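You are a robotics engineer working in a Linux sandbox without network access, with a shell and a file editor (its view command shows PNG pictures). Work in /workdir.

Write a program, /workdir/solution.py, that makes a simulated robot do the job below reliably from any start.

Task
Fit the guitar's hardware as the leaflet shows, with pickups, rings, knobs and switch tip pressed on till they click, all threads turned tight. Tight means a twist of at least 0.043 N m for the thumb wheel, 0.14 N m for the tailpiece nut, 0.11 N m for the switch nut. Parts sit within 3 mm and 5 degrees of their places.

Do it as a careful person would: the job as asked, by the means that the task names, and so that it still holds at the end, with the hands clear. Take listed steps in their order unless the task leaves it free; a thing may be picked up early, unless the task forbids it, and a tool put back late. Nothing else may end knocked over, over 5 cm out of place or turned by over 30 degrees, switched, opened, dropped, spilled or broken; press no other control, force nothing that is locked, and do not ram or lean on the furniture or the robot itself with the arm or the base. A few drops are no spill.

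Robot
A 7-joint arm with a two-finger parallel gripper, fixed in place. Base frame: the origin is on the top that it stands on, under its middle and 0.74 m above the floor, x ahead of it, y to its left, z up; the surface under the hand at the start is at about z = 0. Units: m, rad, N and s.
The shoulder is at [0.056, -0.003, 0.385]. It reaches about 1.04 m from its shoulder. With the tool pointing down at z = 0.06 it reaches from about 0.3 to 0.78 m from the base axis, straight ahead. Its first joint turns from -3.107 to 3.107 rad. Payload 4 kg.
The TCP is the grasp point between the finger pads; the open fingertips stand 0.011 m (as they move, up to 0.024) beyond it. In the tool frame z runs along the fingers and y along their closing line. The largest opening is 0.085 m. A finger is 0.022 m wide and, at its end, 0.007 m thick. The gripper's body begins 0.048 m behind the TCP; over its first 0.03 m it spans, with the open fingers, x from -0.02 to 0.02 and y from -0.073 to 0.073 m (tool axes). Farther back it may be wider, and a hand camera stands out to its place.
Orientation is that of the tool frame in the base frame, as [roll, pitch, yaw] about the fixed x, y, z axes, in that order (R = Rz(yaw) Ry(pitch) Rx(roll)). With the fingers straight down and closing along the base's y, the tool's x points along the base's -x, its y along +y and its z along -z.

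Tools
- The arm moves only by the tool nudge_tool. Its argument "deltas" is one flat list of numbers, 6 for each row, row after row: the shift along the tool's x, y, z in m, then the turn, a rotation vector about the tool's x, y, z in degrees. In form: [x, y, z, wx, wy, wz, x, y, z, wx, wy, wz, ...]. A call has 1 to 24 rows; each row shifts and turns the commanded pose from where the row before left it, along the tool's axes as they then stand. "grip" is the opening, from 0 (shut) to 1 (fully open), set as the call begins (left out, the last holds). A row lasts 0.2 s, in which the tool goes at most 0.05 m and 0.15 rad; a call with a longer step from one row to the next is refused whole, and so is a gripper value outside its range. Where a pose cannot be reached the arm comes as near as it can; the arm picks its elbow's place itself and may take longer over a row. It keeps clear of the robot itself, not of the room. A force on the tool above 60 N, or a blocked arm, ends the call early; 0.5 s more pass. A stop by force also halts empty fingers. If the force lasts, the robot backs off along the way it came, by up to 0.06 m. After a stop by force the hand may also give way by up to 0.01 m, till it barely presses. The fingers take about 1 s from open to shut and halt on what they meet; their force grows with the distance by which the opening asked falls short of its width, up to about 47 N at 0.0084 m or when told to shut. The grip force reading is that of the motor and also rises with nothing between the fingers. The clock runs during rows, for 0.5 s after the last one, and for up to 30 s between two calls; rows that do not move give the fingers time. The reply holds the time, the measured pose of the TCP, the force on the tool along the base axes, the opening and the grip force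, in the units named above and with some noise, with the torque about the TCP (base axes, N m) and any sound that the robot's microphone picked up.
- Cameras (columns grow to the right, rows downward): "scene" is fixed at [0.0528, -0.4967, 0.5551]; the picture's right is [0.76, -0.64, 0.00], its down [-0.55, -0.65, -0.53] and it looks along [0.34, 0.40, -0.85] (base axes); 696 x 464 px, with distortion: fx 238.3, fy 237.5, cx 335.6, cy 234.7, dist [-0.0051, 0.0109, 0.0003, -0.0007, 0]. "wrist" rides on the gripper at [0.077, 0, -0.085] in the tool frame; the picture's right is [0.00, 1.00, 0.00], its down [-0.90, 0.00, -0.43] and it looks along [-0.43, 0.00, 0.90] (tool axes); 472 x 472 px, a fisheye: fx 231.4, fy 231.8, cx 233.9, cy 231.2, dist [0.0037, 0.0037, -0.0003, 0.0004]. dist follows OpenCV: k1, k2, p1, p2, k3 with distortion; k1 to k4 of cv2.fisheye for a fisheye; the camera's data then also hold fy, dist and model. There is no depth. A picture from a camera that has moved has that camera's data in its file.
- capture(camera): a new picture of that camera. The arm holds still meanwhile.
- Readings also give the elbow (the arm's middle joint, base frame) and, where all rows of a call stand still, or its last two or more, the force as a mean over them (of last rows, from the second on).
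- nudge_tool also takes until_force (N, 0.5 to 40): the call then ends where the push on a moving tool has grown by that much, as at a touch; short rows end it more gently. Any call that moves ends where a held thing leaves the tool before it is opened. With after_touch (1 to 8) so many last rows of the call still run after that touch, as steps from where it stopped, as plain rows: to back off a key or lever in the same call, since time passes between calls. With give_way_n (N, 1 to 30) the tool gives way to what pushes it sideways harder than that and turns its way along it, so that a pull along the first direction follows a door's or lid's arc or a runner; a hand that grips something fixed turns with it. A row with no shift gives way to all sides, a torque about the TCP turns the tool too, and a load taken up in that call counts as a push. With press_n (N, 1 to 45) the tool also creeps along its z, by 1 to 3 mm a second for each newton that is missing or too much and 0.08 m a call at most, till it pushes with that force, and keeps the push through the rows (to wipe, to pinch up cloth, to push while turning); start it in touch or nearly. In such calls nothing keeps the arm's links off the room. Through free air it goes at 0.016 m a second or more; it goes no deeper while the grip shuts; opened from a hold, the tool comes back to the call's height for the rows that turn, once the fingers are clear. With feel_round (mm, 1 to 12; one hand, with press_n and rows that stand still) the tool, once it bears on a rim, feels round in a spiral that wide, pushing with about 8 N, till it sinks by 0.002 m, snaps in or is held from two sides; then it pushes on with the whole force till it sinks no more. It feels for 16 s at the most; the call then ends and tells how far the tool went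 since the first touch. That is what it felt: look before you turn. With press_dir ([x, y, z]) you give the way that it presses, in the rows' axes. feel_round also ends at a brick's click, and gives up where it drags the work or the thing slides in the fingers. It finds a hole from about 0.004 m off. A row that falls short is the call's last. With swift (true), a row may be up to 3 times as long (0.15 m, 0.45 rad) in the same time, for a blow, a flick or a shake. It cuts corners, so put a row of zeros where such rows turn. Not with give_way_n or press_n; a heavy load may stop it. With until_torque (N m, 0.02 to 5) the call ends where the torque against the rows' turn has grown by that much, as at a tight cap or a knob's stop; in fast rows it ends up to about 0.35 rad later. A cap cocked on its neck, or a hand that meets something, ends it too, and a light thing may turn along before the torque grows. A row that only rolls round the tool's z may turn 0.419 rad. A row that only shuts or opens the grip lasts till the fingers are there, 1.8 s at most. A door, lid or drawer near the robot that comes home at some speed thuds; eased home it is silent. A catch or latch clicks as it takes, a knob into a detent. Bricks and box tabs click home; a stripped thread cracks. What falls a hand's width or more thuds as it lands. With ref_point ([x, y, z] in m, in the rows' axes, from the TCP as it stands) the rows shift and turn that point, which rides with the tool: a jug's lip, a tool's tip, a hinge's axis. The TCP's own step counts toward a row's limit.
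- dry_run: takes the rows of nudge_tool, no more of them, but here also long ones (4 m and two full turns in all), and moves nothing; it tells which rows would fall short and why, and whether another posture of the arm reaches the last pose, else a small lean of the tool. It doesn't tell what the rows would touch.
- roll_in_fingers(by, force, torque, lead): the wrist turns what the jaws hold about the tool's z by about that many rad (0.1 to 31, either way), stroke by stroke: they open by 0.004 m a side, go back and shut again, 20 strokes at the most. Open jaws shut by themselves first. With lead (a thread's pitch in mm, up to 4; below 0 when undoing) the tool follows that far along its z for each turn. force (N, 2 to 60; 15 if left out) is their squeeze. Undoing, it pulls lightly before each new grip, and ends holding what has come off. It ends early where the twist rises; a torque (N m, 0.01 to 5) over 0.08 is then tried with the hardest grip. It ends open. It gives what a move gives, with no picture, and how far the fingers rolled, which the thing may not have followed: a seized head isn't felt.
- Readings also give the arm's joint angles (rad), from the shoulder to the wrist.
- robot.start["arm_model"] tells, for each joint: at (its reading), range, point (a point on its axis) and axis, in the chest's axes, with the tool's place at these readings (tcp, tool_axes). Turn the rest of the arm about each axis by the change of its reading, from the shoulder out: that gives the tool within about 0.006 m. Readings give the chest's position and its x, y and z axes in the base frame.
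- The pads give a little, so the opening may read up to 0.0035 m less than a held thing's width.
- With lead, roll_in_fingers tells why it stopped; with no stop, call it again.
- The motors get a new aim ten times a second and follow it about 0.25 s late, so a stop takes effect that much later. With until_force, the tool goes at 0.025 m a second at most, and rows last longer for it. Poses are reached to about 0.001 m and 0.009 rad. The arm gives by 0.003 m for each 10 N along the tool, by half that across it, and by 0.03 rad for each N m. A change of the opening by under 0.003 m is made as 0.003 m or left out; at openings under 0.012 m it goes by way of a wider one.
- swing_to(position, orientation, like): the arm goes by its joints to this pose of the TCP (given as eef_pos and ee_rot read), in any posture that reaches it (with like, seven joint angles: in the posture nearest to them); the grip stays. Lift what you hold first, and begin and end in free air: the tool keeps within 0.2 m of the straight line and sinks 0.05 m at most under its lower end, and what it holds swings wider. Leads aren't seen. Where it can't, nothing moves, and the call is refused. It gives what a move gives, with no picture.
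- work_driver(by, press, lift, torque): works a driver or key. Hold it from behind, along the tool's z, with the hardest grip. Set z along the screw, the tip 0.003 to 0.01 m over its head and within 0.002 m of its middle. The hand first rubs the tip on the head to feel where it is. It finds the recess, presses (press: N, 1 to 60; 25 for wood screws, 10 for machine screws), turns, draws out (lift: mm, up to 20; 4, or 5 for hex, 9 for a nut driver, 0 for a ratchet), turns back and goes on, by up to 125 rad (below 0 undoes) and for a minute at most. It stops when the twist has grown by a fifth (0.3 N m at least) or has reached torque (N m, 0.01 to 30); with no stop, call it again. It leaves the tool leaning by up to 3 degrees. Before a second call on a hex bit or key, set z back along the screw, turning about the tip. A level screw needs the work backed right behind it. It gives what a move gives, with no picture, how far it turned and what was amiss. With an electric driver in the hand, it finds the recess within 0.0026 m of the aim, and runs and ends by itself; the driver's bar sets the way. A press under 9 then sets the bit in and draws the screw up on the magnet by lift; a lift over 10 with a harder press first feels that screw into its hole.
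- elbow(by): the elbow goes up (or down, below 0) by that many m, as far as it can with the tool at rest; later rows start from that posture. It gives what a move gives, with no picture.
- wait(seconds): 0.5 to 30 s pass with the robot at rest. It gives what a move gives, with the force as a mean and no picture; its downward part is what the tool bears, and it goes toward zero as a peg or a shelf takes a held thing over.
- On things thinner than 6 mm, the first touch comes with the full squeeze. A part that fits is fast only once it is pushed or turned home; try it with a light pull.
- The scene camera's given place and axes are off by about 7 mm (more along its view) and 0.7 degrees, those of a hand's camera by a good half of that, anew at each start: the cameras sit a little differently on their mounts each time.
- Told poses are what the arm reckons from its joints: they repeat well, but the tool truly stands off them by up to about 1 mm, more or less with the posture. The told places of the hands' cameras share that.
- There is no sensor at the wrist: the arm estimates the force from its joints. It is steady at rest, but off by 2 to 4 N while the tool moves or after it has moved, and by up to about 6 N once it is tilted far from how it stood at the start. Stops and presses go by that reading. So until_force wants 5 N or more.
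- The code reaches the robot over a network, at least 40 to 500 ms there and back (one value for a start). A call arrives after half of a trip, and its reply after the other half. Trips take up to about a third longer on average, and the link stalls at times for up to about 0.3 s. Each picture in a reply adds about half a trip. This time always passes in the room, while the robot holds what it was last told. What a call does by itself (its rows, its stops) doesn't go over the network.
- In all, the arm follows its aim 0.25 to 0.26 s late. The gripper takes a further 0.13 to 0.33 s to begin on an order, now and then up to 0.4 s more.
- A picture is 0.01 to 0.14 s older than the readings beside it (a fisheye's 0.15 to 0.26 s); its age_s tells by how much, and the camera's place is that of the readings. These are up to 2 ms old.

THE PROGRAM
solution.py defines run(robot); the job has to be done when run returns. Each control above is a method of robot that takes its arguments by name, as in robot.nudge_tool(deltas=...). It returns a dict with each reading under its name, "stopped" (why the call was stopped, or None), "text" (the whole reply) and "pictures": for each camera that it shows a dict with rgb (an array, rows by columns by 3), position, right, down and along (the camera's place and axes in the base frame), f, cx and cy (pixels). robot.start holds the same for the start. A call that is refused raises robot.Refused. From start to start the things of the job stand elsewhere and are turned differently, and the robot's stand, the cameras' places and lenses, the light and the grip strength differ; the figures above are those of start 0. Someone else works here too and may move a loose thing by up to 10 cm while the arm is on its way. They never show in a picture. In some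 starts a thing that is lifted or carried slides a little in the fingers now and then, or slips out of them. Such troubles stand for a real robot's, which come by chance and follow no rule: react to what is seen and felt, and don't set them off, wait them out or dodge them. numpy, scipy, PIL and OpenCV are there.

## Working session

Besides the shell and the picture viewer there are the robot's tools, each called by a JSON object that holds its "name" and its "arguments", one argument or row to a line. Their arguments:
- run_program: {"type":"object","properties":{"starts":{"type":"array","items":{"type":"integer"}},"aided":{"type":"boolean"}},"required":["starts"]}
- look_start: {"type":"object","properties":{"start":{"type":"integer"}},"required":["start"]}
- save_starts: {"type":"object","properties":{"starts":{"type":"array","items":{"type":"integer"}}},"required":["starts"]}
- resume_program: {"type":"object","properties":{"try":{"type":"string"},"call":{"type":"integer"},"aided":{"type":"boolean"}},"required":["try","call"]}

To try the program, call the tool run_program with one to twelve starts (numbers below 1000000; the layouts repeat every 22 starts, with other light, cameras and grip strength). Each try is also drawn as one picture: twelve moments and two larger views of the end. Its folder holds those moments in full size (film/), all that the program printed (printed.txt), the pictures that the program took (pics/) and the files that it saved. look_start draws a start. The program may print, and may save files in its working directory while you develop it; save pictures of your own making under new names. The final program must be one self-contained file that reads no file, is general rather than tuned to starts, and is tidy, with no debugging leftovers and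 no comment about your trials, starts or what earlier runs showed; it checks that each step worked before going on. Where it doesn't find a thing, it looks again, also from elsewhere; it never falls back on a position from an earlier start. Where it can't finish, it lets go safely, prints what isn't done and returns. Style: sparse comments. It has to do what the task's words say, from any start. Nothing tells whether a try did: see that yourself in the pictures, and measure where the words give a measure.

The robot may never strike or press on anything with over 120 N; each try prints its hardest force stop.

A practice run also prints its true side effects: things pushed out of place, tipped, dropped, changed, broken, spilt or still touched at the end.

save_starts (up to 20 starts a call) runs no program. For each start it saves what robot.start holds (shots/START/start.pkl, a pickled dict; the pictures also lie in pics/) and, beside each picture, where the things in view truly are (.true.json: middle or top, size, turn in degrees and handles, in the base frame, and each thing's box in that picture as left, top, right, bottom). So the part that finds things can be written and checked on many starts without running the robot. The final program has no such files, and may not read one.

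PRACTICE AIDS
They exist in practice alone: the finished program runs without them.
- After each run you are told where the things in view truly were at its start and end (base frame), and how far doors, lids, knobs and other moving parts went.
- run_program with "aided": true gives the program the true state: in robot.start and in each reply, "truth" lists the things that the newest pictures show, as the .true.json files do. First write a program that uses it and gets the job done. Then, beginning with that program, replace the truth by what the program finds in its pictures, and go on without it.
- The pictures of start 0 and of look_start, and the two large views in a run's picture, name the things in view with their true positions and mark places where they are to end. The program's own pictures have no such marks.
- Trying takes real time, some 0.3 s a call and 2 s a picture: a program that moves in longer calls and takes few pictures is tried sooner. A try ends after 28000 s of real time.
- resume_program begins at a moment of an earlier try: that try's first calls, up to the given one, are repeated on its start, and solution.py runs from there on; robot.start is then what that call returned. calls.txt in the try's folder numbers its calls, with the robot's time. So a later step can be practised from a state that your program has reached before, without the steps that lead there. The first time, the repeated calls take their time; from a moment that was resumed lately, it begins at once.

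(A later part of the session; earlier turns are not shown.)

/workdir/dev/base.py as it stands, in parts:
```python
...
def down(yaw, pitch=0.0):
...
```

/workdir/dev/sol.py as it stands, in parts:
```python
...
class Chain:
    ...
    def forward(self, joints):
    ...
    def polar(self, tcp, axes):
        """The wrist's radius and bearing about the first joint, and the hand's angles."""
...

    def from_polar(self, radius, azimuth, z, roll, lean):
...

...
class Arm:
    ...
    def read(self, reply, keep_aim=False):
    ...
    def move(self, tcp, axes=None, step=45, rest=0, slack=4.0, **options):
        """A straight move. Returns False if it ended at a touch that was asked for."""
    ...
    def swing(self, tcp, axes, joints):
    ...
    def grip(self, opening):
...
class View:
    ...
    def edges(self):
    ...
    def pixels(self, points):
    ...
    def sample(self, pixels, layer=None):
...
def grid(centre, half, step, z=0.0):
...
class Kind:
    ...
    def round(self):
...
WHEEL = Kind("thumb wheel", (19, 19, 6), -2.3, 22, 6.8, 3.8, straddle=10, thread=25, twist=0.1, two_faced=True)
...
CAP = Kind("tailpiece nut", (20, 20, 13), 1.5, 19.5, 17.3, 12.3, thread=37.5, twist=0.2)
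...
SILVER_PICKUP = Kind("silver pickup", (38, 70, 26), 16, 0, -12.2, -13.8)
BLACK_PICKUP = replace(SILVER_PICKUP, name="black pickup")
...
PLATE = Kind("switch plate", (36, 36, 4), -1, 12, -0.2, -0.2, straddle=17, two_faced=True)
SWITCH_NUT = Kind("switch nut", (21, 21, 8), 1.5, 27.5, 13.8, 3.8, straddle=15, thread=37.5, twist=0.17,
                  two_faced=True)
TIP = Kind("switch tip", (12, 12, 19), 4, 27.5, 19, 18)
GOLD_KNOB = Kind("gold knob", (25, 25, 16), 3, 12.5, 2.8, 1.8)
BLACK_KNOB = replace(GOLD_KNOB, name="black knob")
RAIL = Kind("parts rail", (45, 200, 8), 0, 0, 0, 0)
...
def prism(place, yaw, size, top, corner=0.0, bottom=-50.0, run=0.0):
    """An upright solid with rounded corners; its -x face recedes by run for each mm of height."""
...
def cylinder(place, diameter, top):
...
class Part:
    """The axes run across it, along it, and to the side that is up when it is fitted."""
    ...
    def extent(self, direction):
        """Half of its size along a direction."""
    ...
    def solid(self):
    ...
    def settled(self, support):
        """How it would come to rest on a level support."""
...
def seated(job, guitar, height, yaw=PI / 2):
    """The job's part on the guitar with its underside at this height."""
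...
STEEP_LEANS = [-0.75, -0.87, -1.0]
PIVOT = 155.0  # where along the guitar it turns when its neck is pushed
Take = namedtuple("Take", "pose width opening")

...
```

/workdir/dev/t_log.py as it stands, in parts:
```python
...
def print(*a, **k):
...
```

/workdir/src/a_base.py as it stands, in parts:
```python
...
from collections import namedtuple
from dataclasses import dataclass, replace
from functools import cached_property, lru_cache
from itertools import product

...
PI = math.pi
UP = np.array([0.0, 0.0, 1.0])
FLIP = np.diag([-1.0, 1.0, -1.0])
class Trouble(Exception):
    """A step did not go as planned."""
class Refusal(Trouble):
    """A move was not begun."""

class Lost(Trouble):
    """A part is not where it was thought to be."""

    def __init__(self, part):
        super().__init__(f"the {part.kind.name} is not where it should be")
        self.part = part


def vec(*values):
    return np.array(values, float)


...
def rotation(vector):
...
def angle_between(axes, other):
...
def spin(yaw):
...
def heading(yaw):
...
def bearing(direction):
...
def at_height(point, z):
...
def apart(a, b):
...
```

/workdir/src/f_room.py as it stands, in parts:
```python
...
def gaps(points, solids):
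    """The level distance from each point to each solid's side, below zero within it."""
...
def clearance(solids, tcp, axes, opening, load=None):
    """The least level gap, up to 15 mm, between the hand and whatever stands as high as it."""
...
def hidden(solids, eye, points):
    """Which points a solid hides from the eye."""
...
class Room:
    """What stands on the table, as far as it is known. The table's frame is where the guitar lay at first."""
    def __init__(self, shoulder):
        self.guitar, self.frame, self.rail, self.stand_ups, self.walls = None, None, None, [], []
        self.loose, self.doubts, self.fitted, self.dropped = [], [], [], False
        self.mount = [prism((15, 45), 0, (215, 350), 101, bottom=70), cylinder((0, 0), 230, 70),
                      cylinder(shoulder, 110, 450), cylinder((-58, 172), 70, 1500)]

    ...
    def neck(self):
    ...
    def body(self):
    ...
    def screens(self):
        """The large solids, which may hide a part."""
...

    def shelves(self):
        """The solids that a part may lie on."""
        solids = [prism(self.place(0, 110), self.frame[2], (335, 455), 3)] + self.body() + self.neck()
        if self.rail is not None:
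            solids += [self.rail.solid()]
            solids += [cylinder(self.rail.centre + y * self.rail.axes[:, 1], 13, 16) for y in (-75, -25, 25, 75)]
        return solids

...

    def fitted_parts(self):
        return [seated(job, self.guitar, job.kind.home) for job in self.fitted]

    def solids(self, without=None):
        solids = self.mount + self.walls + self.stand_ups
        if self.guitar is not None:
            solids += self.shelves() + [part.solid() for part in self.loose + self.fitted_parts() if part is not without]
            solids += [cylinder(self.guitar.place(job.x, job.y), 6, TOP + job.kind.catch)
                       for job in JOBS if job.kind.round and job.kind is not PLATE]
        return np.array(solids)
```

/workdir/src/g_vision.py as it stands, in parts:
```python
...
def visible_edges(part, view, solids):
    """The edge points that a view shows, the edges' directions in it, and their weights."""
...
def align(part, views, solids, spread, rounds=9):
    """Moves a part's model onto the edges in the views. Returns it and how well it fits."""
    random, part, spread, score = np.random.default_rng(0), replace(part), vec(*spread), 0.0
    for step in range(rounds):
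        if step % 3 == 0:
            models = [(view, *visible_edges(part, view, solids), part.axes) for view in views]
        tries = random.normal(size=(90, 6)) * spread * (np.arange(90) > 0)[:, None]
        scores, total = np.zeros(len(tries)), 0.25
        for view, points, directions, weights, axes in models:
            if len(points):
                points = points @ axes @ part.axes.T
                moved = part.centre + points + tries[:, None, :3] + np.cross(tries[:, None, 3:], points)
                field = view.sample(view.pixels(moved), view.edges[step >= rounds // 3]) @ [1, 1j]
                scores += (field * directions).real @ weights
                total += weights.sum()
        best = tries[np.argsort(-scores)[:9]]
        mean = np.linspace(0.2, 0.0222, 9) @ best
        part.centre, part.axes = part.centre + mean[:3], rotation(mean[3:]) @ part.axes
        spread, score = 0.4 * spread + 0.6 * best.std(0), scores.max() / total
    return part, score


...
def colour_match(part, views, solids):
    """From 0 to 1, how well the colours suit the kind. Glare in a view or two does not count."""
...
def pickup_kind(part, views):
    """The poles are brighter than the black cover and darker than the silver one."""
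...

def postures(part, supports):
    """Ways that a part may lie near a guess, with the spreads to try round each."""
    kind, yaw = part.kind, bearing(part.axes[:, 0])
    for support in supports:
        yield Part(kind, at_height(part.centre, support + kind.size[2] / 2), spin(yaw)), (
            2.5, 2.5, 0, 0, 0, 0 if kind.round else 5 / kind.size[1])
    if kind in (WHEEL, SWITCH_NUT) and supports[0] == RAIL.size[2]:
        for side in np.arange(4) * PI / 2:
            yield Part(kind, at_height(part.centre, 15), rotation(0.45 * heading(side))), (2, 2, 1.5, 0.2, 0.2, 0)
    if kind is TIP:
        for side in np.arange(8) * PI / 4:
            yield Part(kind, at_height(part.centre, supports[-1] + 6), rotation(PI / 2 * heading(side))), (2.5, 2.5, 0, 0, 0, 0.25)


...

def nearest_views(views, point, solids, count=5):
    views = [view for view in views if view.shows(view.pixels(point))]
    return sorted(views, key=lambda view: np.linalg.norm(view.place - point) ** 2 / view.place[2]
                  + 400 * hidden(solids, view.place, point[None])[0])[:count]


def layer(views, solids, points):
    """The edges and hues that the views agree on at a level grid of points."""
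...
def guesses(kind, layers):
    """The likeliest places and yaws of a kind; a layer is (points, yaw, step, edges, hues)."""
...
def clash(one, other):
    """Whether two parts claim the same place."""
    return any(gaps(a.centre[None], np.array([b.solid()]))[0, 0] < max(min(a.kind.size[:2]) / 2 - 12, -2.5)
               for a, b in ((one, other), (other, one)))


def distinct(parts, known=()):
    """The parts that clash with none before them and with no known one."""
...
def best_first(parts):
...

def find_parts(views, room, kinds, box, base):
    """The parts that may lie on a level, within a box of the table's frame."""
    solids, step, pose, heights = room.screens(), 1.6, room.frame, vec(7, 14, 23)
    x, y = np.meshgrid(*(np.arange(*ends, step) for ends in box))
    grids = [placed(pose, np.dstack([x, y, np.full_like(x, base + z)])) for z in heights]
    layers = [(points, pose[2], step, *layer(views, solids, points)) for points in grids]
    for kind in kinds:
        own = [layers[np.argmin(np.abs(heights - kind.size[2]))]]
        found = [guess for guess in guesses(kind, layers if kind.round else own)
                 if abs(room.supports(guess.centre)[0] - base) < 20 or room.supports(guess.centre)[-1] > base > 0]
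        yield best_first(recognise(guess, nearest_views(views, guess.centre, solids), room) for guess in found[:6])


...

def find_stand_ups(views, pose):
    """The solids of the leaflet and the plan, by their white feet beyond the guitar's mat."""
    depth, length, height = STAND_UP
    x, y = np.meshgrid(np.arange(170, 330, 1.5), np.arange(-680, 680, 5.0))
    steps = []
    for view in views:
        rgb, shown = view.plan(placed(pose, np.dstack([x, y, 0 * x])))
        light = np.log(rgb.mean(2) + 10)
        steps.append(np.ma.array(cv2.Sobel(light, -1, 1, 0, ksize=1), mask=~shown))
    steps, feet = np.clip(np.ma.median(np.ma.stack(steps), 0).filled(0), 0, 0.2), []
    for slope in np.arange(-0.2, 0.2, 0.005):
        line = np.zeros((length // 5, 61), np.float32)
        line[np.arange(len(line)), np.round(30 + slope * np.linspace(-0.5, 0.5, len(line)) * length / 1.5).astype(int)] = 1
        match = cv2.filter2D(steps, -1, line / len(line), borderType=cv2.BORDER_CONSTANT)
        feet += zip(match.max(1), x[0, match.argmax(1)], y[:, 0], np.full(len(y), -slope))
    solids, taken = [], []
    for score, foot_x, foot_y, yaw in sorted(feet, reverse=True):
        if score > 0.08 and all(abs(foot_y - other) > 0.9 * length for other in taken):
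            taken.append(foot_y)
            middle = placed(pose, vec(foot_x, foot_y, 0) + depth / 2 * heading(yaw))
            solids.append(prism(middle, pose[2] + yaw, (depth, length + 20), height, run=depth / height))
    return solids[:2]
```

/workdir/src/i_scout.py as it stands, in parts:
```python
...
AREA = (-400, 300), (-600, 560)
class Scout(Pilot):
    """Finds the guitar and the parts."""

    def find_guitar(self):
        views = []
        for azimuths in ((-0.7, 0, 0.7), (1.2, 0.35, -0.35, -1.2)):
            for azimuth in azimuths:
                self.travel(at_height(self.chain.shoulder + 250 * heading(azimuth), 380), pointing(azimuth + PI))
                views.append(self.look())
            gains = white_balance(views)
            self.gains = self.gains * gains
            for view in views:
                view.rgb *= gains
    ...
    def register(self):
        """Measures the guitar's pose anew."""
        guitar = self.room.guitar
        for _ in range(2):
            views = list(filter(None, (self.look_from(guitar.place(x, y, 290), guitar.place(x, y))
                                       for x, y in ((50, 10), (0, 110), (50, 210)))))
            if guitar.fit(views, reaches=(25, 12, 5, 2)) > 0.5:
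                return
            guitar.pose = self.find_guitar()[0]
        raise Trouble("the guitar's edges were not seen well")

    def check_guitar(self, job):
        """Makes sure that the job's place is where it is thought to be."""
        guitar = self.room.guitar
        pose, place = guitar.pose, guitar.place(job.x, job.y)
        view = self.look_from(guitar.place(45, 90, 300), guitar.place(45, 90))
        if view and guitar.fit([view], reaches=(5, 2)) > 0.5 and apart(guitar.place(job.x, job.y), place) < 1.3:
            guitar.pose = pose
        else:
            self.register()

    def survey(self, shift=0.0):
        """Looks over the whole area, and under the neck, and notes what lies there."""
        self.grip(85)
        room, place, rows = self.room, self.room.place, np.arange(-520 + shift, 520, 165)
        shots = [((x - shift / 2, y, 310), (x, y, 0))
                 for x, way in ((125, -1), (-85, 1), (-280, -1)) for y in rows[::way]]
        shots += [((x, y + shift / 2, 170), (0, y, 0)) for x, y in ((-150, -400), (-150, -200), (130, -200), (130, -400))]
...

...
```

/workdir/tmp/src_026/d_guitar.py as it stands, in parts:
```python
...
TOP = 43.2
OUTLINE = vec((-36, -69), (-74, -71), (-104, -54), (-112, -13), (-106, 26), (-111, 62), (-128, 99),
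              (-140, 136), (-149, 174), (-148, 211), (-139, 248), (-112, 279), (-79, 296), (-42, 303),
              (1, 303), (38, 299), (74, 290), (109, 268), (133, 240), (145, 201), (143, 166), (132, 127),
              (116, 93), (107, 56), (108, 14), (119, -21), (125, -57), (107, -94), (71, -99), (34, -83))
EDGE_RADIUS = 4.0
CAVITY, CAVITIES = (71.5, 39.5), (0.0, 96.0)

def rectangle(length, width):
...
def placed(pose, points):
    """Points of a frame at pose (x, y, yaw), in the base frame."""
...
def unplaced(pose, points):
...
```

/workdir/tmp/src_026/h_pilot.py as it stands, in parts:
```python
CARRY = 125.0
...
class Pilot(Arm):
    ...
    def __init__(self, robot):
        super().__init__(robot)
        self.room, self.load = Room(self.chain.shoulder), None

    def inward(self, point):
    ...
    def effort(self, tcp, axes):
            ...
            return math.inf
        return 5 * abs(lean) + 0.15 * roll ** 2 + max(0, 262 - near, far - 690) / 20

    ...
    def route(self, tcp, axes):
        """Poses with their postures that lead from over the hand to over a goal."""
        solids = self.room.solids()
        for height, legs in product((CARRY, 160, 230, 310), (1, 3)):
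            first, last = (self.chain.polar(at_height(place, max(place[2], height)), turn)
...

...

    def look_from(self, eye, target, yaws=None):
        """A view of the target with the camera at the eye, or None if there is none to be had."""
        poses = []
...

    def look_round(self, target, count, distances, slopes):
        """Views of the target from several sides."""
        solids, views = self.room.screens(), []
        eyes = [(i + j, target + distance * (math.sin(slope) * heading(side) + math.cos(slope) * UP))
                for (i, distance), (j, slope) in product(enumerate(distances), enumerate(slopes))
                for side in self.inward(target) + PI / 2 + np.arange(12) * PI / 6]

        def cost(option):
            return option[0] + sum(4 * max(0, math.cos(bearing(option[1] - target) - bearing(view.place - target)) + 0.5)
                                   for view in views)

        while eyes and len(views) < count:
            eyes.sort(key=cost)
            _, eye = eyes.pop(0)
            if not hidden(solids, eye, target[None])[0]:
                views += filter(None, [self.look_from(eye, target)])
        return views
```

```bash
cd /workdir; for s in 0 3 4 5 7 8 13 19 20; do echo "== $s"; grep -n -B2 -A2 "Trying again" runs/026_start$s/log.txt | grep -v "touch\|^--\|nut is not home\|ring is not home" | cut -c1-165 | head -24; done
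```

```text
== 0
92-[1402 2934s] inspect pickup ring 0.64 [  16. -208.    4.] up 1.00 -> pickup ring 0.69 [  16. -208.    4.] up 1.00 err [ 0.2 -1.7  0. ] dyaw -0 tilt 0
93-[1402 2934s] pick [-200.1    5.7] w 9.5 20.5
94:>>> Trying again: the hand fell short (stopped in row 3: the held thing left the tool; the commanded pose is now the measured one)
95-[1421 2972s] put down pickup ring 1.00 [ -70. -430.    4.] up 1.00
96-[1451 3017s] noted 4 views 2s rail parts rail 0.47 [-136. -231.    4.] up 1.00 2 8 lack ['pickup ring'] weak ['gold knob 0.28 [-229. -455.    8.] up 1.00', 'switc
112-[1770 3608s] inspect pickup ring 0.62 [  12. -199.    4.] up 1.00 -> pickup ring 0.71 [  12. -200.    4.] up 1.00 err [ 0.2 -1.3  0. ] dyaw 0 tilt 0
113-[1770 3608s] pick [-194.8    5.7] w 9.5 20.5
114:>>> Trying again: the hand fell short (stopped in row 3: the held thing left the tool; the commanded pose is now the measured one)
115-[1789 3645s] put down pickup ring 1.00 [ -90. -430.    4.] up 1.00
116-[1819 3690s] noted 4 views 2s rail parts rail 0.47 [-136. -231.    4.] up 1.00 2 8 lack ['pickup ring'] weak ['switch tip 0.17 [-199. -267.    6.] up -0.00']
139-[2250 4649s] inspect pickup ring 0.70 [  14. -186.    4.] up 1.00 -> pickup ring 0.73 [  14. -186.    4.] up 1.00 err [ 0.9 -0.4  0. ] dyaw -0 tilt 0
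140-[2250 4649s] turn to -9.2
141:>>> Trying again: the hand fell short (None)
142-[2277 4715s] inspect pickup ring 0.73 [  14. -186.    4.] up 1.00 -> pickup ring 0.73 [  14. -186.    4.] up 1.00 err [ 0.8 -0.6  0. ] dyaw -0 tilt 0
143-[2277 4715s] pick [-200.     5.7] w 9.5 20.5
166-[2473 5073s] inspect switch nut 0.41 [-141. -323.   12.] up 1.00 -> switch nut 0.42 [-138. -323.   12.] up 1.00 err [ 1.9 -2.6 -4. ] dyaw 0 tilt 28
167-[2473 5073s] pick [90.   2.3] w 21 32
168:>>> Trying again: the switch nut is not where it should be
169-[2494 5110s] noted 4 views 2s rail parts rail 0.47 [-136. -231.    4.] up 1.00 2 5 lack ['gold knob'] weak []
170-[2509 5138s] inspect switch nut 0.50 [-141. -322.   12.] up 1.00 -> switch nut 0.43 [-138. -323.   12.] up 1.00 err [ 2.  -2.6 -4. ] dyaw 0 tilt 28
171-[2509 5138s] pick [90.   2.3] w 21 32
172:>>> Trying again: the switch nut is not where it should be
173-[2530 5175s] noted 4 views 2s rail parts rail 0.47 [-136. -231.    4.] up 1.00 2 5 lack ['gold knob'] weak []
174-[2545 5207s] inspect switch nut 0.53 [-139. -322.   12.] up 1.00 -> switch nut 0.43 [-138. -323.   12.] up 1.00 err [ 2.1 -2.8 -4. ] dyaw 0 tilt 28
== 3
23-[408 1035s] inspect tailpiece 0.55 [ 190. -376.    6.] up 1.00 -> tailpiece 0.58 [ 190. -377.    6.] up 1.00 err [0.9 0.5 0. ] dyaw 1 tilt 0
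24-[408 1035s] pick [68.6 10.3] w 18 29
25:>>> Trying again: the tailpiece is not in the fingers
26-[435 1089s] noted 4 views 4s rail parts rail 0.52 [-136. -230.    4.] up 1.00 2 16 lack [] weak []
27-[450 1116s] inspect tailpiece 0.47 [ 111. -392.    6.] up 1.00 -> tailpiece 0.55 [ 111. -392.    6.] up 1.00 err [ 0.6 -0.1  0. ] dyaw 0 tilt 0
== 4
12-[245 564s] inspect thumb wheel 0.36 [-147. -205.   11.] up 1.00 -> thumb wheel 0.35 [-146. -205.   11.] up 1.00 err [-0.2  0.7 -4. ] dyaw 0 tilt 32
13-[245 564s] pick [-195.    15.5] w 19 30
14:>>> Trying again: the thumb wheel is not where it should be
15-[266 609s] noted 4 views 4s rail parts rail 0.51 [-134. -232.    4.] up 1.00 2 16 lack [] weak ['bridge 0.31 [ 192. -138.    6.] up 1.00']
16-[281 653s] inspect thumb wheel 0.36 [-146. -205.   11.] up 1.00 -> thumb wheel 0.33 [-146. -205.   11.] up 1.00 err [-0.1  0.8 -4. ] dyaw 0 tilt 32
17-[281 653s] pick [-195.    15.5] w 19 30
18:>>> Trying again: the thumb wheel is not where it should be
19-[302 703s] noted 4 views 5s rail parts rail 0.51 [-134. -232.    4.] up 1.00 2 16 lack [] weak ['bridge 0.31 [ 192. -138.    6.] up 1.00']
20-[317 742s] inspect thumb wheel 0.40 [-146. -205.   11.] up 1.00 -> thumb wheel 0.33 [-146. -205.   11.] up 1.00 err [ 0.2  0.8 -4. ] dyaw 0 tilt 32
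28-[448 1046s] inspect tailpiece 0.55 [ 197. -357.    6.] up 1.00 -> tailpiece 0.56 [ 197. -357.    6.] up 1.00 err [0.1 0.1 0. ] dyaw -0 tilt 0
29-[448 1046s] pick [-256.4    5.7] w 18 29
30:>>> Trying again: the hand fell short (stopped in row 5: the held thing left the tool; the commanded pose is now the measured one)
31-[476 1081s] noted 4 views 3s rail parts rail 0.51 [-134. -232.    4.] up 1.00 2 15 lack [] weak ['bridge 0.31 [ 192. -138.    6.] up 1.00']
32-[491 1098s] inspect tailpiece 0.53 [ 184. -361.    6.] up 1.00 -> tailpiece 0.61 [ 184. -362.    6.] up 1.00 err [0.2 0.6 0. ] dyaw -0 tilt 0
38-[536 1170s] inspect tailpiece nut 0.53 [-259. -335.    6.] up 1.00 -> tailpiece nut 0.37 [-258. -336.    6.] up 1.00 err [ 0.9  0.3 -0.5] dyaw 0 tilt 0
39-[536 1170s] pick [90.   5.7] w 20 31
40:>>> Trying again: the tailpiece nut is not where it should be
41-[558 1204s] noted 4 views 3s rail parts rail 0.51 [-134. -232.    4.] up 1.00 2 14 lack [] weak ['bridge 0.31 [ 192. -138.    6.] up 1.00']
42-[573 1250s] inspect tailpiece nut 0.49 [-243. -246.    6.] up 1.00 -> tailpiece nut 0.53 [-244. -246.    6.] up 1.00 err [-0.   0.1 -0.5] dyaw 0 tilt 0
81-[1040 2277s] put on [-180.3   10. ]
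83:>>> Trying again: the hand fell short (stopped in row 3: the held thing left the tool; the commanded pose is now the measured one)
== 5
97-[1487 3924s] inspect silver pickup 0.56 [-149.  408.   13.] up 1.00 -> silver pickup 0.55 [-149.  408.   13.] up 1.00 err [-0.4  0.7  0. ] dyaw 0 tilt 0
98-[1497 3964s] inspect silver pickup 0.55 [-149.  408.   13.] up 1.00 -> silver pickup 0.56 [-149.  409.   13.] up 1.00 err [-0.4  0.8  0. ] dyaw 0 tilt 0
99:>>> Trying again: no silver pickup could be taken
100-[1509 4007s] inspect silver pickup 0.56 [-149.  409.   13.] up 1.00 -> silver pickup 0.56 [-149.  409.   13.] up 1.00 err [-0.6  0.9  0. ] dyaw 0 tilt 0
101-[1519 4048s] inspect silver pickup 0.56 [-149.  409.   13.] up 1.00 -> silver pickup 0.55 [-149.  408.   13.] up 1.00 err [-0.5  0.7  0. ] dyaw 0 tilt 0
116-[1730 4736s] inspect silver pickup 0.57 [-149.  408.   13.] up 1.00 -> silver pickup 0.55 [-149.  408.   13.] up 1.00 err [-0.6  0.7  0. ] dyaw -0 tilt 0
117-[1730 4736s] turn to 9.2
118:>>> Trying again: the hand fell short (None)
119-[1751 4802s] inspect silver pickup 0.55 [-149.  408.   13.] up 1.00 -> silver pickup 0.56 [-149.  408.   13.] up 1.00 err [-0.7  0.6  0. ] dyaw -0 tilt 0
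120-[1761 4843s] inspect silver pickup 0.56 [-149.  408.   13.] up 1.00 -> silver pickup 0.57 [-149.  409.   13.] up 1.00 err [-0.5  0.8  0. ] dyaw 0 tilt 0
126-[1821 5086s] inspect silver pickup 0.57 [-149.  408.   13.] up 1.00 -> silver pickup 0.56 [-149.  408.   13.] up 1.00 err [-0.6  0.8  0. ] dyaw 0 tilt 0
127-[1821 5086s] turn to 0.0
128:>>> Trying again: the fingers did not pass the neck
129-[1840 5142s] inspect silver pickup 0.56 [-149.  408.   13.] up 1.00 -> silver pickup 0.56 [-149.  408.   13.] up 1.00 err [-0.6  0.8  0. ] dyaw 0 tilt 0
130-[1850 5183s] inspect silver pickup 0.56 [-149.  408.   13.] up 1.00 -> silver pickup 0.55 [-149.  408.   13.] up 1.00 err [-0.5  0.6  0. ] dyaw 0 tilt 0
136-[1910 5425s] inspect silver pickup 0.56 [-149.  408.   13.] up 1.00 -> silver pickup 0.56 [-149.  408.   13.] up 1.00 err [-0.5  0.7  0. ] dyaw 0 tilt 0
137-[1910 5425s] turn to 0.0
138:>>> Trying again: the fingers did not pass the neck
139-[1929 5481s] inspect silver pickup 0.56 [-149.  408.   13.] up 1.00 -> silver pickup 0.56 [-149.  408.   13.] up 1.00 err [-0.6  0.7  0. ] dyaw 0 tilt 0
140-[1939 5522s] inspect silver pickup 0.56 [-149.  408.   13.] up 1.00 -> silver pickup 0.57 [-149.  408.   13.] up 1.00 err [-0.6  0.8  0. ] dyaw 0 tilt 0
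146-[1999 5764s] inspect silver pickup 0.57 [-149.  408.   13.] up 1.00 -> silver pickup 0.56 [-149.  408.   13.] up 1.00 err [-0.5  0.6  0. ] dyaw 0 tilt 0
147-[1999 5764s] turn to 0.0
148:>>> Trying again: the fingers did not pass the neck
149-[2018 5820s] inspect silver pickup 0.56 [-149.  408.   13.] up 1.00 -> silver pickup 0.56 [-149.  409.   13.] up 1.00 err [-0.6  0.9  0. ] dyaw 0 tilt 0
== 7
23-[395 894s] inspect tailpiece 0.60 [ 191. -428.    6.] up 1.00 -> tailpiece 0.52 [ 191. -428.    6.] up 1.00 err [-0.3 -0.3  0. ] dyaw 0 tilt 0
24-[395 894s] pick [74.1  5.7] w 18 29
25:>>> Trying again: the tailpiece is not in the fingers
26-[422 935s] noted 4 views 3s rail parts rail 0.55 [-134. -231.    4.] up 1.00 2 16 lack [] weak []
27-[437 957s] inspect tailpiece 0.51 [ 206. -362.    6.] up 1.00 -> tailpiece 0.55 [ 206. -362.    6.] up 1.00 err [-0.3  0.1  0. ] dyaw 0 tilt 0
78-[1009 2198s] inspect pickup ring 0.62 [ -30. -230.    4.] up 1.00 -> pickup ring 0.79 [ -31. -230.    4.] up 1.00 err [-0.1  0.   0. ] dyaw 0 tilt 0
79-[1009 2198s] pick [74.1 10.3] w 47 58
80:>>> Trying again: the swing fell short (the held thing left the tool; the commanded pose is now the measured one)
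81-[1040 2261s] noted 4 views 4s rail parts rail 0.55 [-134. -231.    4.] up 1.00 2 9 lack [] weak []
82-[1055 2309s] inspect pickup ring 0.74 [ -48. -161.    4.] up 1.00 -> pickup ring 0.67 [ -48. -161.    4.] up 1.00 err [-0.3 -1.1 -2. ] dyaw -0 tilt 178
83-[1055 2309s] pick [69.6 15.5] w 47 58
84:>>> Trying again: the pickup ring is not where it should be
85-[1077 2349s] noted 4 views 4s rail parts rail 0.55 [-134. -231.    4.] up 1.00 2 9 lack [] weak []
86-[1092 2396s] inspect pickup ring 0.74 [ -48. -160.    4.] up 1.00 -> pickup ring 0.67 [ -48. -161.    4.] up 1.00 err [-0.3 -1.  -2. ] dyaw -0 tilt 178
97:>>> Trying again: the hand fell short (None)
102:>>> Trying again: the pickup ring is not where it should be
103->>> Traceback (most recent call last):
104-  File "solution.py", line 1689, in run
== 8
90-[1129 2431s] inspect switch tip 0.52 [ 191. -280.    6.] up 0.00 -> switch tip 0.62 [ 191. -280.    6.] up 0.00 err [ 0.5 -0.2  0. ] dyaw 0 tilt 90
91-[1129 2431s] pick [54.7 -0. ] w 12.000000000000004 23.000000000000004
92:>>> Trying again: the switch tip is not in the fingers
93-[1160 2486s] noted 4 views 1s rail parts rail 0.48 [-134. -231.    4.] up 1.00 2 4 lack ['black knob'] weak []
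94-[1175 2506s] inspect switch tip 0.50 [ 162. -188.    6.] up 0.00 -> switch tip 0.65 [ 162. -188.    6.] up 0.00 err [-0.1 -0.2  0. ] dyaw 0 tilt 90
107-[1268 2666s] JOB 14 gold knob
108-[1268 2666s] turn to 8.0
109:>>> Trying again: the hand fell short (None)
110-[1293 2710s] inspect gold knob 0.34 [  -7. -275.    8.] up 1.00 -> gold knob 0.64 [  -7. -274.    8.] up 1.00 err [ 0.4 -0.4  0. ] dyaw 0 tilt 0
111-[1293 2710s] pick [45.  20.6] w 25 36
== 13
26-[404 933s] inspect tailpiece nut 0.46 [-273. -316.    6.] up 1.00 -> tailpiece nut 0.42 [-272. -317.    6.] up 1.00 err [ 0.   1.4 -0.5] dyaw 0 tilt 0
27-[404 933s] pick [90.   5.7] w 20 31
28:>>> Trying again: the hand fell short (stopped in row 5: the held thing left the tool; the commanded pose is now the measured one)
29-[440 991s] noted 4 views 3s rail parts rail 0.56 [-134. -230.    4.] up 1.00 2 12 lack ['black knob', 'gold knob'] weak []
30-[455 1020s] inspect tailpiece nut 0.50 [-271. -316.    6.] up 1.00 -> tailpiece nut 0.41 [-272. -317.    6.] up 1.00 err [ 0.3  1.2 -0.5] dyaw 0 tilt 0
75-[1010 2253s] inspect pickup ring 0.78 [ 100. -190.    4.] up 1.00 -> pickup ring 0.78 [ 100. -190.    4.] up 1.00 err [-0.8  0.7  0. ] dyaw -0 tilt 0
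76-[1010 2253s] pick [87.9 10.3] w 47 58
77:>>> Trying again: the swing fell short (the held thing left the tool; the commanded pose is now the measured one)
78->>> Traceback (most recent call last):
79-  File "solution.py", line 1689, in run
== 19
24-[422 926s] pick [86.1 10.3] w 18 29
25-[438 953s] held err [-0.7  0.9  0.2] dyaw -0 tilt 10 exp tilt 10
26:>>> Trying again: the tailpiece is not in the fingers
27->>> Traceback (most recent call last):
28-  File "solution.py", line 1689, in run
== 20
15-[294 596s] inspect thumb wheel 1.00 [-210. -190.    3.] up 1.00 -> thumb wheel 0.62 [-211. -189.    3.] up 1.00 err [-0.5 -0.4  0. ] dyaw 0 tilt 0
16-[294 596s] pick [-225.    10.3] w 19 30
17:>>> Trying again: the thumb wheel is not in the fingers
18-[322 638s] noted 4 views 5s rail parts rail 0.52 [-135. -231.    4.] up 1.00 2 15 lack ['switch nut'] weak ['black knob 0.22 [-153. -105.    8.] up 1.00']
19-[337 675s] inspect thumb wheel 0.67 [-221. -106.    3.] up 1.00 -> thumb wheel 0.62 [-222. -107.    3.] up 1.00 err [0.1 0.1 0. ] dyaw 0 tilt 0
42-[711 1521s] noted 20 views 23s rail parts rail 0.52 [-135. -231.    4.] up 1.00 2 12 lack ['tailpiece nut'] weak ['bridge 0.28 [ 185. -123.    6.] up 1.00']
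43-[711 1521s] turn to 9.2
44:>>> Trying again: the hand fell short (None)
45-[720 1565s] turn to 0.0
46:>>> Trying again: the fingers did not pass the neck
47-[727 1576s] turn to 0.0
48:>>> Trying again: the fingers did not pass the neck
49-[734 1586s] turn to 0.0
50:>>> Trying again: the fingers did not pass the neck
51-[741 1596s] turn to 0.0
52:>>> Trying again: the fingers did not pass the neck
53-[748 1606s] turn to 0.0
54:>>> Trying again: the fingers did not pass the neck
55-[755 1617s] turn to 0.0
56:>>> Trying again: the fingers did not pass the neck
57-[762 1627s] turn to 0.0
58:>>> Trying again: the fingers did not pass the neck
59->>> Stopped: the fingers did not pass the neck
60->>> Not done: ['tailpiece nut', 'bridge', 'silver pickup', 'black pickup', 'pickup ring', 'pickup ring', 'switch plate', 'switch nut', 'switch tip', 'gold knob', 
```

```bash
cd /workdir; for s in 2 3 7 13 8; do echo "== $s"; grep -B1 "roll_" runs/026_start$s/trace.txt | grep -v "^--" | sed 's/fasten>screw>//; s/reach_nut>settle>move//' | paste - - | grep "0.2," | sed "s/{'by': 0.5, 'torque': 0.2, 'lead': 0.8}//" | cut -c1-330; done; for s in 0 2 3 4 5 7 8 13 19 20; do grep "roll_" runs/026_start$s/trace.txt | awk '{t=($0~/0\.2,/)?"cap":(($0~/0\.17/)?"nut":"wheel"); printf "%s:%s ", t, ($0~/twist/)?"Y":"n"}'; echo; done
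```

```text
== 2
535 1219  nudge 3  [346.1 124.3  82.5] [-156.6    5.7] F [ 0.5  0.1 -1.3] w 28.8 0N 	536 1225 fasten>screw roll_ 0  [345.8 123.9  82.3] [-184.7    5.1] F [ 1.  -0.4 -1.6] w 29.6 0N ['fingers rolled: 0.506', 'strokes: 1']
578 1300  nudge 3  [346.  123.6  82.4] [-156.8    5.7] F [ 0.5 -0.7 -1.8] w 28.8 0N 	579 1313 fasten>screw roll_ 0  [346.4 124.   82.3] [-184.     5.2] F [ 1.2 -0.8 -1.8] w 29.6 0N ['fingers rolled: 0.506', 'strokes: 2']
623 1389  nudge 3  [345.7 123.2  82.5] [-156.4    5.7] F [ 1.7 -0.4 -1.5] w 28.8 0N 	624 1400 fasten>screw roll_ 0  [345.6 124.   81.2] [-156.4    5.7] F [ 0.8 -0.2 -1.6] w 29.6 0N ['fingers rolled: 0.0', 'strokes: 2', 'stopped: the twist at the wrist rose to the torque asked for']
754 1715  nudge 3  [265.2 124.3  83.3] [-148.7   10.3] F [ 2.1 -1.9 -1.2] w 28.8 0N 	755 1726 fasten>screw roll_ 0  [265.4 125.   82.6] [-150.5   10.3] F [ 1.2 -1.4 -1.9] w 29.6 0N ['fingers rolled: 0.035', 'strokes: 2', 'stopped: the twist at the wrist rose to the torque asked for']
== 3
615 1579  nudge 3  [344.9 123.9  82.2] [-156.4    5.6] F [-0.8 -0.1  0.2] w 28.8 0N 	616 1591 fasten>screw roll_ 0  [345.3 124.4  82. ] [-160.2    5.7] F [-0.7  0.  -2.1] w 29.5 0N ['fingers rolled: 0.017', 'strokes: 2', 'stopped: the twist at the wrist rose to the torque asked for']
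756 1995  nudge 3  [264.3 124.7  82.9] [-148.6   10.3] F [-1.2 -0.1  1. ] w 28.8 0N 	757 2008 fasten>screw roll_ 0  [264.1 125.   82.8] [-161.5   10. ] F [-1.  -1.2 -0.5] w 30.5 0N ['fingers rolled: 0.14', 'strokes: 2', 'stopped: the twist at the wrist rose to the torque asked for']
== 7
598 1340  nudge 3  [346.  123.5  81.6] [-156.5    5.7] F [-1.8  0.4  2.3] w 28.8 0N 	599 1351 fasten>screw roll_ 0  [346.2 123.7  81.4] [-158.4    5.8] F [-1.7 -0.7  1.9] w 30.4 0N ['fingers rolled: 0.035', 'strokes: 2', 'stopped: the twist at the wrist rose to the torque asked for']
730 1682  nudge 3  [265.4 124.6  83.2] [-148.9   10.3] F [-0.5  0.7  2.2] w 28.8 0N 	731 1694 fasten>screw roll_ 0  [265.6 125.   83. ] [-149.3   10.2] F [-2.5  0.4  1. ] w 29.5 0N ['fingers rolled: 0.0', 'strokes: 2', 'stopped: the twist at the wrist rose to the torque asked for']
== 13
566 1334  nudge 3  [344.5 123.5  81.9] [-156.6    5.6] F [-0.7 -0.7 -1.8] w 28.8 0N 	567 1346 fasten>screw roll_ 0  [344.7 123.6  81.7] [-158.1    5.6] F [-0.6  0.4 -0.4] w 30.7 0N ['fingers rolled: 0.017', 'strokes: 2', 'stopped: the twist at the wrist rose to the torque asked for']
699 1705  nudge 3  [264.  125.1  82.7] [-148.6   10.2] F [-1.1  2.3 -0.8] w 28.8 0N 	700 1711 fasten>screw roll_ 0  [264.  124.8  82.7] [-176.7    9.4] F [-0.5  1.6 -2.2] w 30.0 0N ['fingers rolled: 0.506', 'strokes: 1']
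738 1785  nudge 3  [264.6 125.2  83. ] [-148.9   10.3] F [-0.3 -0.1 -1. ] w 28.8 0N 	739 1791 fasten>screw roll_ 0  [265.2 124.5  82.9] [-177.1    9.2] F [-1.   1.1 -1.1] w 29.5 0N ['fingers rolled: 0.506', 'strokes: 1']
782 1872  nudge 3  [264.2 124.4  82.8] [-148.7   10.2] F [ 0.7  2.1 -0.2] w 28.8 0N 	783 1877 fasten>screw roll_ 0  [264.1 124.6  82.9] [-176.7    8.8] F [-0.1  1.2 -1.8] w 29.5 0N ['fingers rolled: 0.506', 'strokes: 1']
822 1954  nudge 3  [263.9 124.7  83. ] [-148.8   10. ] F [-0.6  1.6 -2.3] w 28.8 0N 	823 1965 fasten>screw roll_ 0  [263.9 124.2  82.6] [-149.8   10.2] F [ 0.7  1.2 -1.4] w 29.5 0N ['fingers rolled: 0.017', 'strokes: 2', 'stopped: the twist at the wrist rose to the torque asked for']
== 8
528 1212  nudge 3  [346.6  23.3  81.8] [-175.4    5.7] F [-0.9 -1.2  3.2] w 28.8 0N 	529 1224 fasten>screw roll_ 0  [347.1  23.3  81.6] [-179.     5.6] F [ 0.4 -0.4  2.3] w 29.6 0N ['fingers rolled: 0.017', 'strokes: 2', 'stopped: the twist at the wrist rose to the torque asked for']
664 1564  nudge 3  [266.9  23.9  83.5] [-173.6   15.3] F [-0.1  0.1  3.5] w 28.8 0N 	665 1576 fasten>screw roll_ 0  [267.2  23.8  82.3] [-175.1   15.2] F [-1.1  1.3  1.8] w 29.6 0N ['fingers rolled: 0.017', 'strokes: 2', 'stopped: the twist at the wrist rose to the torque asked for']
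wheel:Y wheel:Y cap:n cap:Y cap:Y 
wheel:Y wheel:Y cap:n cap:n cap:Y cap:Y nut:Y 
wheel:Y wheel:Y cap:Y cap:Y nut:Y 
wheel:Y wheel:Y cap:Y cap:Y 
wheel:Y wheel:Y cap:Y cap:Y 
wheel:Y wheel:Y cap:Y cap:Y 
wheel:Y wheel:Y cap:Y cap:Y nut:Y 
wheel:Y wheel:Y cap:Y cap:n cap:n cap:n cap:Y 
wheel:Y wheel:Y 
wheel:Y wheel:Y cap:Y 
```

```bash
cd /workdir; python - <<'E'
import re
def sub(f,a,b,n=1):
    s=open(f).read(); assert s.count(a)>=1,(f,a); open(f,'w').write(s.replace(a,b,n))
def between(f,a,b,new):
    s=open(f).read(); i=s.index(a); j=s.index(b,i) if b else len(s); open(f,'w').write(s[:i]+new+s[j:])

between('src/a_base.py','class Lost(Trouble)','def vec(','''class Impasse(Trouble):
    """Trying again is of no use."""


''')

f='src/f_room.py'
sub(f,"self.loose, self.doubts, self.fitted, self.dropped = [], [], [], False","self.loose, self.doubts, self.fitted = [], [], []")
between(f,'    def shelves(self):',None,'''    def fitted_parts(self):
        return [seated(job, self.guitar, job.kind.home) for job in self.fitted]

    def shelves(self):
        """The solids that a part may lie on."""
        solids = [prism(self.place(0, 110), self.frame[2], (335, 455), 3)] + self.body() + self.neck()
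        if self.rail is not None:
            solids += [self.rail.solid()]
            solids += [cylinder(self.rail.centre + y * self.rail.axes[:, 1], 13, 16) for y in (-75, -25, 25, 75)]
        return solids + [part.solid() for part in self.fitted_parts()]

    def supports(self, place):
        """The heights at which a part at this place may lie, from low to high."""
        solids = np.array(self.shelves())
        depths = -gaps(at_height(place, 0)[None], solids)[0]
        floor = solids[(depths > 12) & (solids[:, 6] < 0), 7].max(initial=0)
        return sorted({floor, *solids[(depths > -4) & (solids[:, 7] > floor), 7]})

    def solids(self, without=None):
        solids = self.mount + self.walls + self.stand_ups
        if self.guitar is not None:
            solids += self.shelves() + [part.solid() for part in self.loose if part is not without]
            solids += [cylinder(self.guitar.place(job.x, job.y), 6, TOP + job.kind.catch)
                       for job in JOBS if job.kind.round and job.kind is not PLATE]
        return np.array(solids)

    def turned(self, turn):
        """The room as it would be with the guitar turned by this much from how it lay at first."""
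        room = copy(self)
        room.guitar = copy(self.guitar)
        pivot, yaw = self.guitar.place(0, PIVOT), self.frame[2] + turn
        room.guitar.pose = vec(*(pivot - PIVOT * heading(yaw + PI / 2))[:2], yaw)
        return room

    def is_crowded(self):
        """Whether the guitar comes too near to another thing on the table."""
        others = np.array(self.mount + self.stand_ups + [
            part.solid() for part in self.loose + [self.rail] if part and part.bottom < 30])
        rim = [(x, y, 0) for x, y in OUTLINE] + list(product((-28, 28), range(-460, -80, 15), [29]))
        rim = placed(self.guitar.pose, vec(*rim, *product((-62, 0, 62), range(-600, -460, 15), [22])))
        return ((gaps(rim, others) < 5) & (rim[:, 2:] < others[:, 7])).any()
''')
sub('src/a_base.py',"from dataclasses","from copy import copy\nfrom dataclasses")
sub('src/a_base.py',"from itertools import product","from itertools import product, takewhile")
sub('src/d_guitar.py',"CAVITY, CAVITIES","PIVOT = 155.0  # where along the guitar it turns when its neck is pushed\nCAVITY, CAVITIES")

f='src/g_vision.py'
between(f,'def postures(part, supports):','def nearest_views','''def resting(kind, tumbled):
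    """The ways that a part can lie on a level, as axes."""
    step = min(7 / kind.size[1], 0.35)
    rolls = [0.0, PI] if tumbled and not kind.two_faced else [0.0]
    ways = list(product([0.0] if kind.round else np.arange(0, PI, step), rolls))
    if kind is TIP or (tumbled and kind.size[2] > kind.size[0] / 4):
        ways += [(yaw, PI / 2) for yaw in np.arange(0, 2 * PI, step)]
    return [spin(yaw) @ rotation([0, roll, 0]) for yaw, roll in ways]


def leaning(axes):
    return [rotation(tilt * heading(side)) @ axes for tilt in (0.25, 0.52) for side in np.arange(12) * PI / 6]


def sweep(kind, turns, feet, views, solids):
    """A part for each of these turns, on the one of these points where it fits best."""
    parts, middle = [], feet.mean(0)
    for axes in turns:
        part, scores, total = Part(kind, middle, axes), np.zeros(len(feet)), 0.25
        rise = part.extent(UP) * UP
        part.centre = middle + rise
        for view in views:
            points, directions, weights = visible_edges(part, view, solids)
            if len(points):
                offsets = view.pixels(part.centre + points) - view.pixels(part.centre)
                field = view.sample(view.pixels(feet + rise)[:, None] + offsets, view.edges[0])
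                scores += field.reshape(len(feet), -1) @ np.float32((weights * directions.conj()).view(float))
                total += weights.sum()
        parts.append(Part(kind, feet[scores.argmax()] + rise, axes, scores.max() / total))
    return best_first(parts)


def recognise(guess, views, room):
    """The part of the guess's kind that best explains the views near it."""
    kind, solids, supports = guess.kind, room.screens(), room.supports(guess.centre)
    may_lean = guess.tumbled or (kind in (WHEEL, PLATE, SWITCH_NUT) and RAIL.size[2] in supports)
    starts = []
    if may_lean or kind is TIP:
        turns, heights = resting(kind, guess.tumbled), supports
        if may_lean:
            turns += leaning(guess.axes if guess.tumbled else np.eye(3))
            heights = {z + 3 * i for z in supports for i in range(5 if guess.tumbled else 2)}
        feet = np.vstack([grid(guess.centre, 7.5, 1.5, z).reshape(-1, 3) for z in heights])
        starts = sweep(kind, turns, feet, views, solids)[:5]
    level = [guess.settled(z) for z in supports]
    level += [part.settled(min(supports, key=lambda z: abs(z - part.bottom))) for part in starts]
    fits = [align(part, views, solids, (2.5, 2.5, 0, 0, 0, 0 if kind.round and part.flat else 3 / max(kind.size)))
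            for part in level]
    for start in starts if may_lean else ():
        part = align(start, views, solids, (1, 1, 1, *[2.5 / max(kind.size)] * 3))
        part.score *= 0.92
        fits.append(part.settled(part.bottom) if part.flat else part)
    part = max(fits, key=lambda part: part.score * (1 if part.tilt < 1 or kind is TIP else 0.92))
    if kind.two_faced and part.axes[:, 2] @ guess.axes[:, 2] < 0:
        part.axes = part.axes @ FLIP
    if kind in (SILVER_PICKUP, BLACK_PICKUP) and part.tilt < 1:
        part.kind = pickup_kind(part, views)
    return replace(part, score=part.score * colour_match(part, views, solids), tumbled=guess.tumbled)


''')
sub(f,'''Returns it and how well it fits."""
    random, part, spread, score = np.random.default_rng(0), replace(part), vec(*spread), 0.0''','''Returns it with how well it fits as its score."""
    random, part, spread = np.random.default_rng(0), replace(part), vec(*spread)''')
sub(f,'''        spread, score = 0.4 * spread + 0.6 * best.std(0), scores.max() / total
    return part, score''','''        spread, part.score = 0.4 * spread + 0.6 * best.std(0), scores.max() / total
    return part''')
sub(f,'''    """Whether two parts claim the same place."""
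    return any(''','''    """Whether two parts claim the same place."""
    if abs(one.centre[2] - other.centre[2]) > one.extent(UP) + other.extent(UP) - 3 and min(one.bottom, other.bottom) > 25:
        return False
    return any(''')
between(f,'def find_parts(','def find_stand_ups','''def find_parts(views, room, kinds, box):
    """The parts of each kind that may stand on the table, within a box of the table's frame."""
    solids, step, pose, heights = room.screens(), 1.6, room.frame, vec(7, 14, 23)
    x, y = np.meshgrid(*(np.arange(*ends, step) for ends in box))
    grids = [placed(pose, np.dstack([x, y, np.full_like(x, z)])) for z in heights]
    layers = [(points, pose[2], step, *layer(views, solids, points)) for points in grids]
    for kind in kinds:
        own = [layers[np.argmin(np.abs(heights - kind.size[2]))]]
        found = [guess for guess in guesses(kind, layers if kind.round else own) if room.supports(guess.centre)[0] < 20]
        yield from (recognise(guess, nearest_views(views, guess.centre, solids), room) for guess in found[:6])


def find_stray(views, room, kind, box, tumbled):
    """Where a part may have got to within a box of the table's frame, on the table or on anything else."""
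    solids, found = room.screens(), []
    for x, y in product(*(np.arange(low + 20, high, 40) for low, high in box)):
        middle = room.place(x, y)
        levels = {z for corner in rectangle(30, 30) for z in room.supports(room.place(*(corner + (x, y))))}
        for z in {8 * (z // 8): z for z in sorted(levels, reverse=True)}.values():
            near = nearest_views(views, at_height(middle, z + 8), solids, 4)
            feet = placed(room.frame, grid((x, y), 20, 2.0, z).reshape(-1, 3))
            for part in distinct(sweep(kind, resting(kind, tumbled), feet, near, solids[:0])[:8])[:2]:
                found.append(replace(part, score=part.score * colour_match(part, near, solids), tumbled=tumbled))
    known = [part for part in room.loose if part.score > 0.4] + room.fitted_parts()
    known += [doubt for doubt in room.doubts if doubt.kind is kind]
    return [recognise(guess, nearest_views(views, guess.centre, solids), room)
            for guess in distinct(best_first(found)[:40], known)[:8]]


def measure(guess, views, room):
    """What close views show near a guess: a part of its kind or of a similar one, or None."""
    similar = WHEEL, CAP, SWITCH_NUT, GOLD_KNOB, BLACK_KNOB
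    part = best_first(recognise(replace(guess, kind=kind), views, room)
                      for kind in (similar if guess.kind in similar else [guess.kind]))[0]
    return part if part.score > 0.27 and distinct([part], room.fitted_parts()) else None


''')

f='src/h_pilot.py'
sub(f,"self.room, self.load = Room(self.chain.shoulder), None","self.room, self.load, self.shunned = Room(self.chain.shoulder), None, []")
sub(f,"        return 5 * abs(lean) + 0.15 * roll ** 2 + max(0, 262 - near, far - 690) / 20",
"""        failures = sum(apart(tcp, place) < 15 and angle_between(axes, turn) < 0.2 for place, turn in self.shunned)
        return 5 * abs(lean) + 0.15 * roll ** 2 + max(0, 262 - near, far - 690) / 20 + 1.5 * failures""")
between(f,'        for height, legs in product((CARRY','    def look_from','''        for height, split in product((CARRY, 160, 230, 310), (1, 3)):
            first, last = (self.chain.polar(at_height(place, max(place[2], height)), turn)
                           for place, turn in (self.aim, (tcp, axes)))
            legs = split * (1 + int(np.abs(last - first)[[1, 3]].max() / 1.7))
            poses = [self.chain.from_polar(*state) for state in np.linspace(first, last, legs + 1)]
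            postures = [self.chain.posture(*pose) for pose in poses]
            if poses[0][0][2] < self.aim[0][2] + 10 or postures[0] is None:
                postures[0] = self.joints
            if any(posture is None for posture in postures):
                continue
            way = [joints for a, b in zip(postures, postures[1:]) for joints in np.linspace(a, b, 4 + 20 // split)]
            if all(clearance(solids, *self.chain.forward(joints)[:2], self.opening, self.load) > 5
                   for joints in way[1:]):
                return poses, postures
        raise Refusal("there is no clear way")

    def travel(self, tcp, axes):
        """Goes up, across and gently down. A pose that it does not get to is shunned from then on."""
        self.shunned.append((tcp, axes))
        poses, postures = self.route(tcp, axes)
        if poses[0][0][2] > self.aim[0][2] + 2:
            self.move(poses[0][0], step=20)
        for pose, posture in zip(poses[1:], postures[1:]):
            self.swing(*pose, posture)
        if tcp[2] < self.aim[0][2] - 1 and not self.move(tcp, step=10, until_force=12):
            raise Trouble("something is in the hand's way")
        self.shunned.pop()

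''')
between(f,'        eyes = [(i + j, target',None,'''        eyes = [(i + j, target + distance * (math.sin(slope) * heading(side) + math.cos(slope) * UP))
                for (i, distance), (j, slope) in product(enumerate(distances), enumerate(slopes))
                for side in self.inward(target) + PI / 2 + np.arange(12) * PI / 6]
        eyes = [(rank + 100 * hidden(solids, eye, target[None])[0], eye) for rank, eye in eyes]

        def cost(option):
            return option[0] + sum(4 * max(0, math.cos(bearing(option[1] - target) - bearing(view.place - target)) + 0.5)
                                   for view in views)

        while eyes and len(views) < count:
            eyes.sort(key=cost)
            views += filter(None, [self.look_from(eyes.pop(0)[1], target)])
        return views
''')

f='src/i_scout.py'
sub(f,'''    """Finds the guitar and the parts."""
''','''    """Finds the guitar and the parts."""

    astray = None  # a part that is not where it was thought to be
''')
sub(f,'''        guitar = self.room.guitar
        for _ in range(2):''','''        guitar = self.room.guitar
        self.grip(85)
        for least in (0.65, 0.5):''')
sub(f,"reaches=(25, 12, 5, 2)) > 0.5:","reaches=(25, 12, 5, 2)) > least:")
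sub(f,'''        view = self.look_from(guitar.place(45, 90, 300)''','''        self.grip(85)
        view = self.look_from(guitar.place(45, 90, 300)''')
between(f,'    def survey(self',None,'''    def survey(self, shift=0.0, missing=None):
        """Looks over the whole area, and under the neck, and notes what lies there."""
        self.grip(85)
        room, place, rows = self.room, self.room.place, np.arange(-520 + shift, 520, 165)
        shots = [((x - shift / 2, y, 310), (x, y, 0))
                 for x, way in ((125, -1), (-85, 1), (-280, -1)) for y in rows[::way]]
        shots += [((x, y + shift / 2, 170), (0, y, 0)) for x, y in ((-150, -400), (-150, -200), (130, -200), (130, -400))]
        views = list(filter(None, (self.look_from(place(*eye), place(*target)) for eye, target in shots)))
        if not views:
            raise Trouble("the table could not be looked over")
        stand_ups = find_stand_ups(views, room.frame)
        if len(stand_ups) == 2:
            room.stand_ups = stand_ups
        if room.rail is None:
            room.rail = next((rail for rail in best_first(find_parts(views, room, [RAIL], AREA)) if rail.score > 0.25), None)
        kinds = dict.fromkeys(BLACK_PICKUP if job.kind is SILVER_PICKUP else job.kind
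                              for job in JOBS if job not in room.fitted)
        room.doubts = []
        self.note(replace(part, tumbled=part.kind is missing) for part in find_parts(views, room, kinds, AREA))
        if missing:
            self.note(find_stray(views, room, missing, AREA, True))

    def search(self):
        """Looks round the place where a part went astray."""
        self.grip(85)
        room, lost = self.room, self.astray
        target = at_height(lost.centre, room.supports(lost.centre)[-1] + 15)
        views = self.look_round(target, 4, (270, 330, 400), (0.3, 0.5, 0.15))
        box = [(middle - 140, middle + 140) for middle in unplaced(room.frame, target)[:2]]
        self.note(replace(part, tumbled=lost.tumbled or apart(part.centre, target) < 15)
                  for part in find_stray(views, room, lost.kind, box, lost.tumbled))
        self.astray = None

    def note(self, found):
        """Keeps the parts that are sure, and as many likely ones as are still wanted."""
        room = self.room
        wanted = [job.kind for job in JOBS if job not in room.fitted]
        found = [part for part in found if part.score > 0.17
                 and not any(part.kind is doubt.kind and clash(part, doubt) for doubt in room.doubts)]
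        parts, room.loose = distinct(best_first(found + room.loose), room.fitted_parts()), []
        for part in parts:
            known = sum(other.kind is part.kind for other in room.loose)
            if known < wanted.count(part.kind) or (part.score > 0.4 and part.bottom < 30):
                room.loose.append(part)

    def inspect(self, guess):
        """Measures a part from close by. Returns it, or None if it is not there."""
        self.grip(85)
        room = self.room
        views = self.look_round(guess.centre, 3 + guess.tumbled, (175, 215, 270), (0.33, 0.55, 0.8))
        part = measure(guess, views, room)
        room.loose.remove(guess)
        if part:
            part.score = 1.0
            room.loose = distinct([part] + room.loose)
        if part and part.kind is guess.kind:
            return part
        room.doubts.append(guess)
        self.astray = guess
        return None
''')
E
python - <<'E'
import re,glob,collections
lo=collections.defaultdict(list)
for f in glob.glob('/workdir/runs/026_*/trace.txt'):
    for l in open(f):
        if re.search(r' put_on>(?!release)',l):
            m=re.search(r'w ([\d.]+) (-?\d+)N',l)
            if m: lo[round(float(m[1]))].append(int(m[2]))
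for k in sorted(lo): print(k,len(lo[k]),sorted(lo[k])[:4],max(lo[k]))
E
```

```text
9 1 [0] 0
12 35 [34, 34, 34, 34] 38
14 60 [32, 32, 32, 32] 45
18 181 [30, 30, 31, 31] 49
19 76 [32, 32, 32, 33] 50
20 145 [33, 33, 33, 33] 50
24 114 [42, 42, 42, 42] 48
34 1 [0] 0
35 29 [35, 36, 36, 36] 47
38 117 [36, 36, 36, 36] 50
42 1 [0] 0
47 92 [16, 16, 16, 16] 22
```

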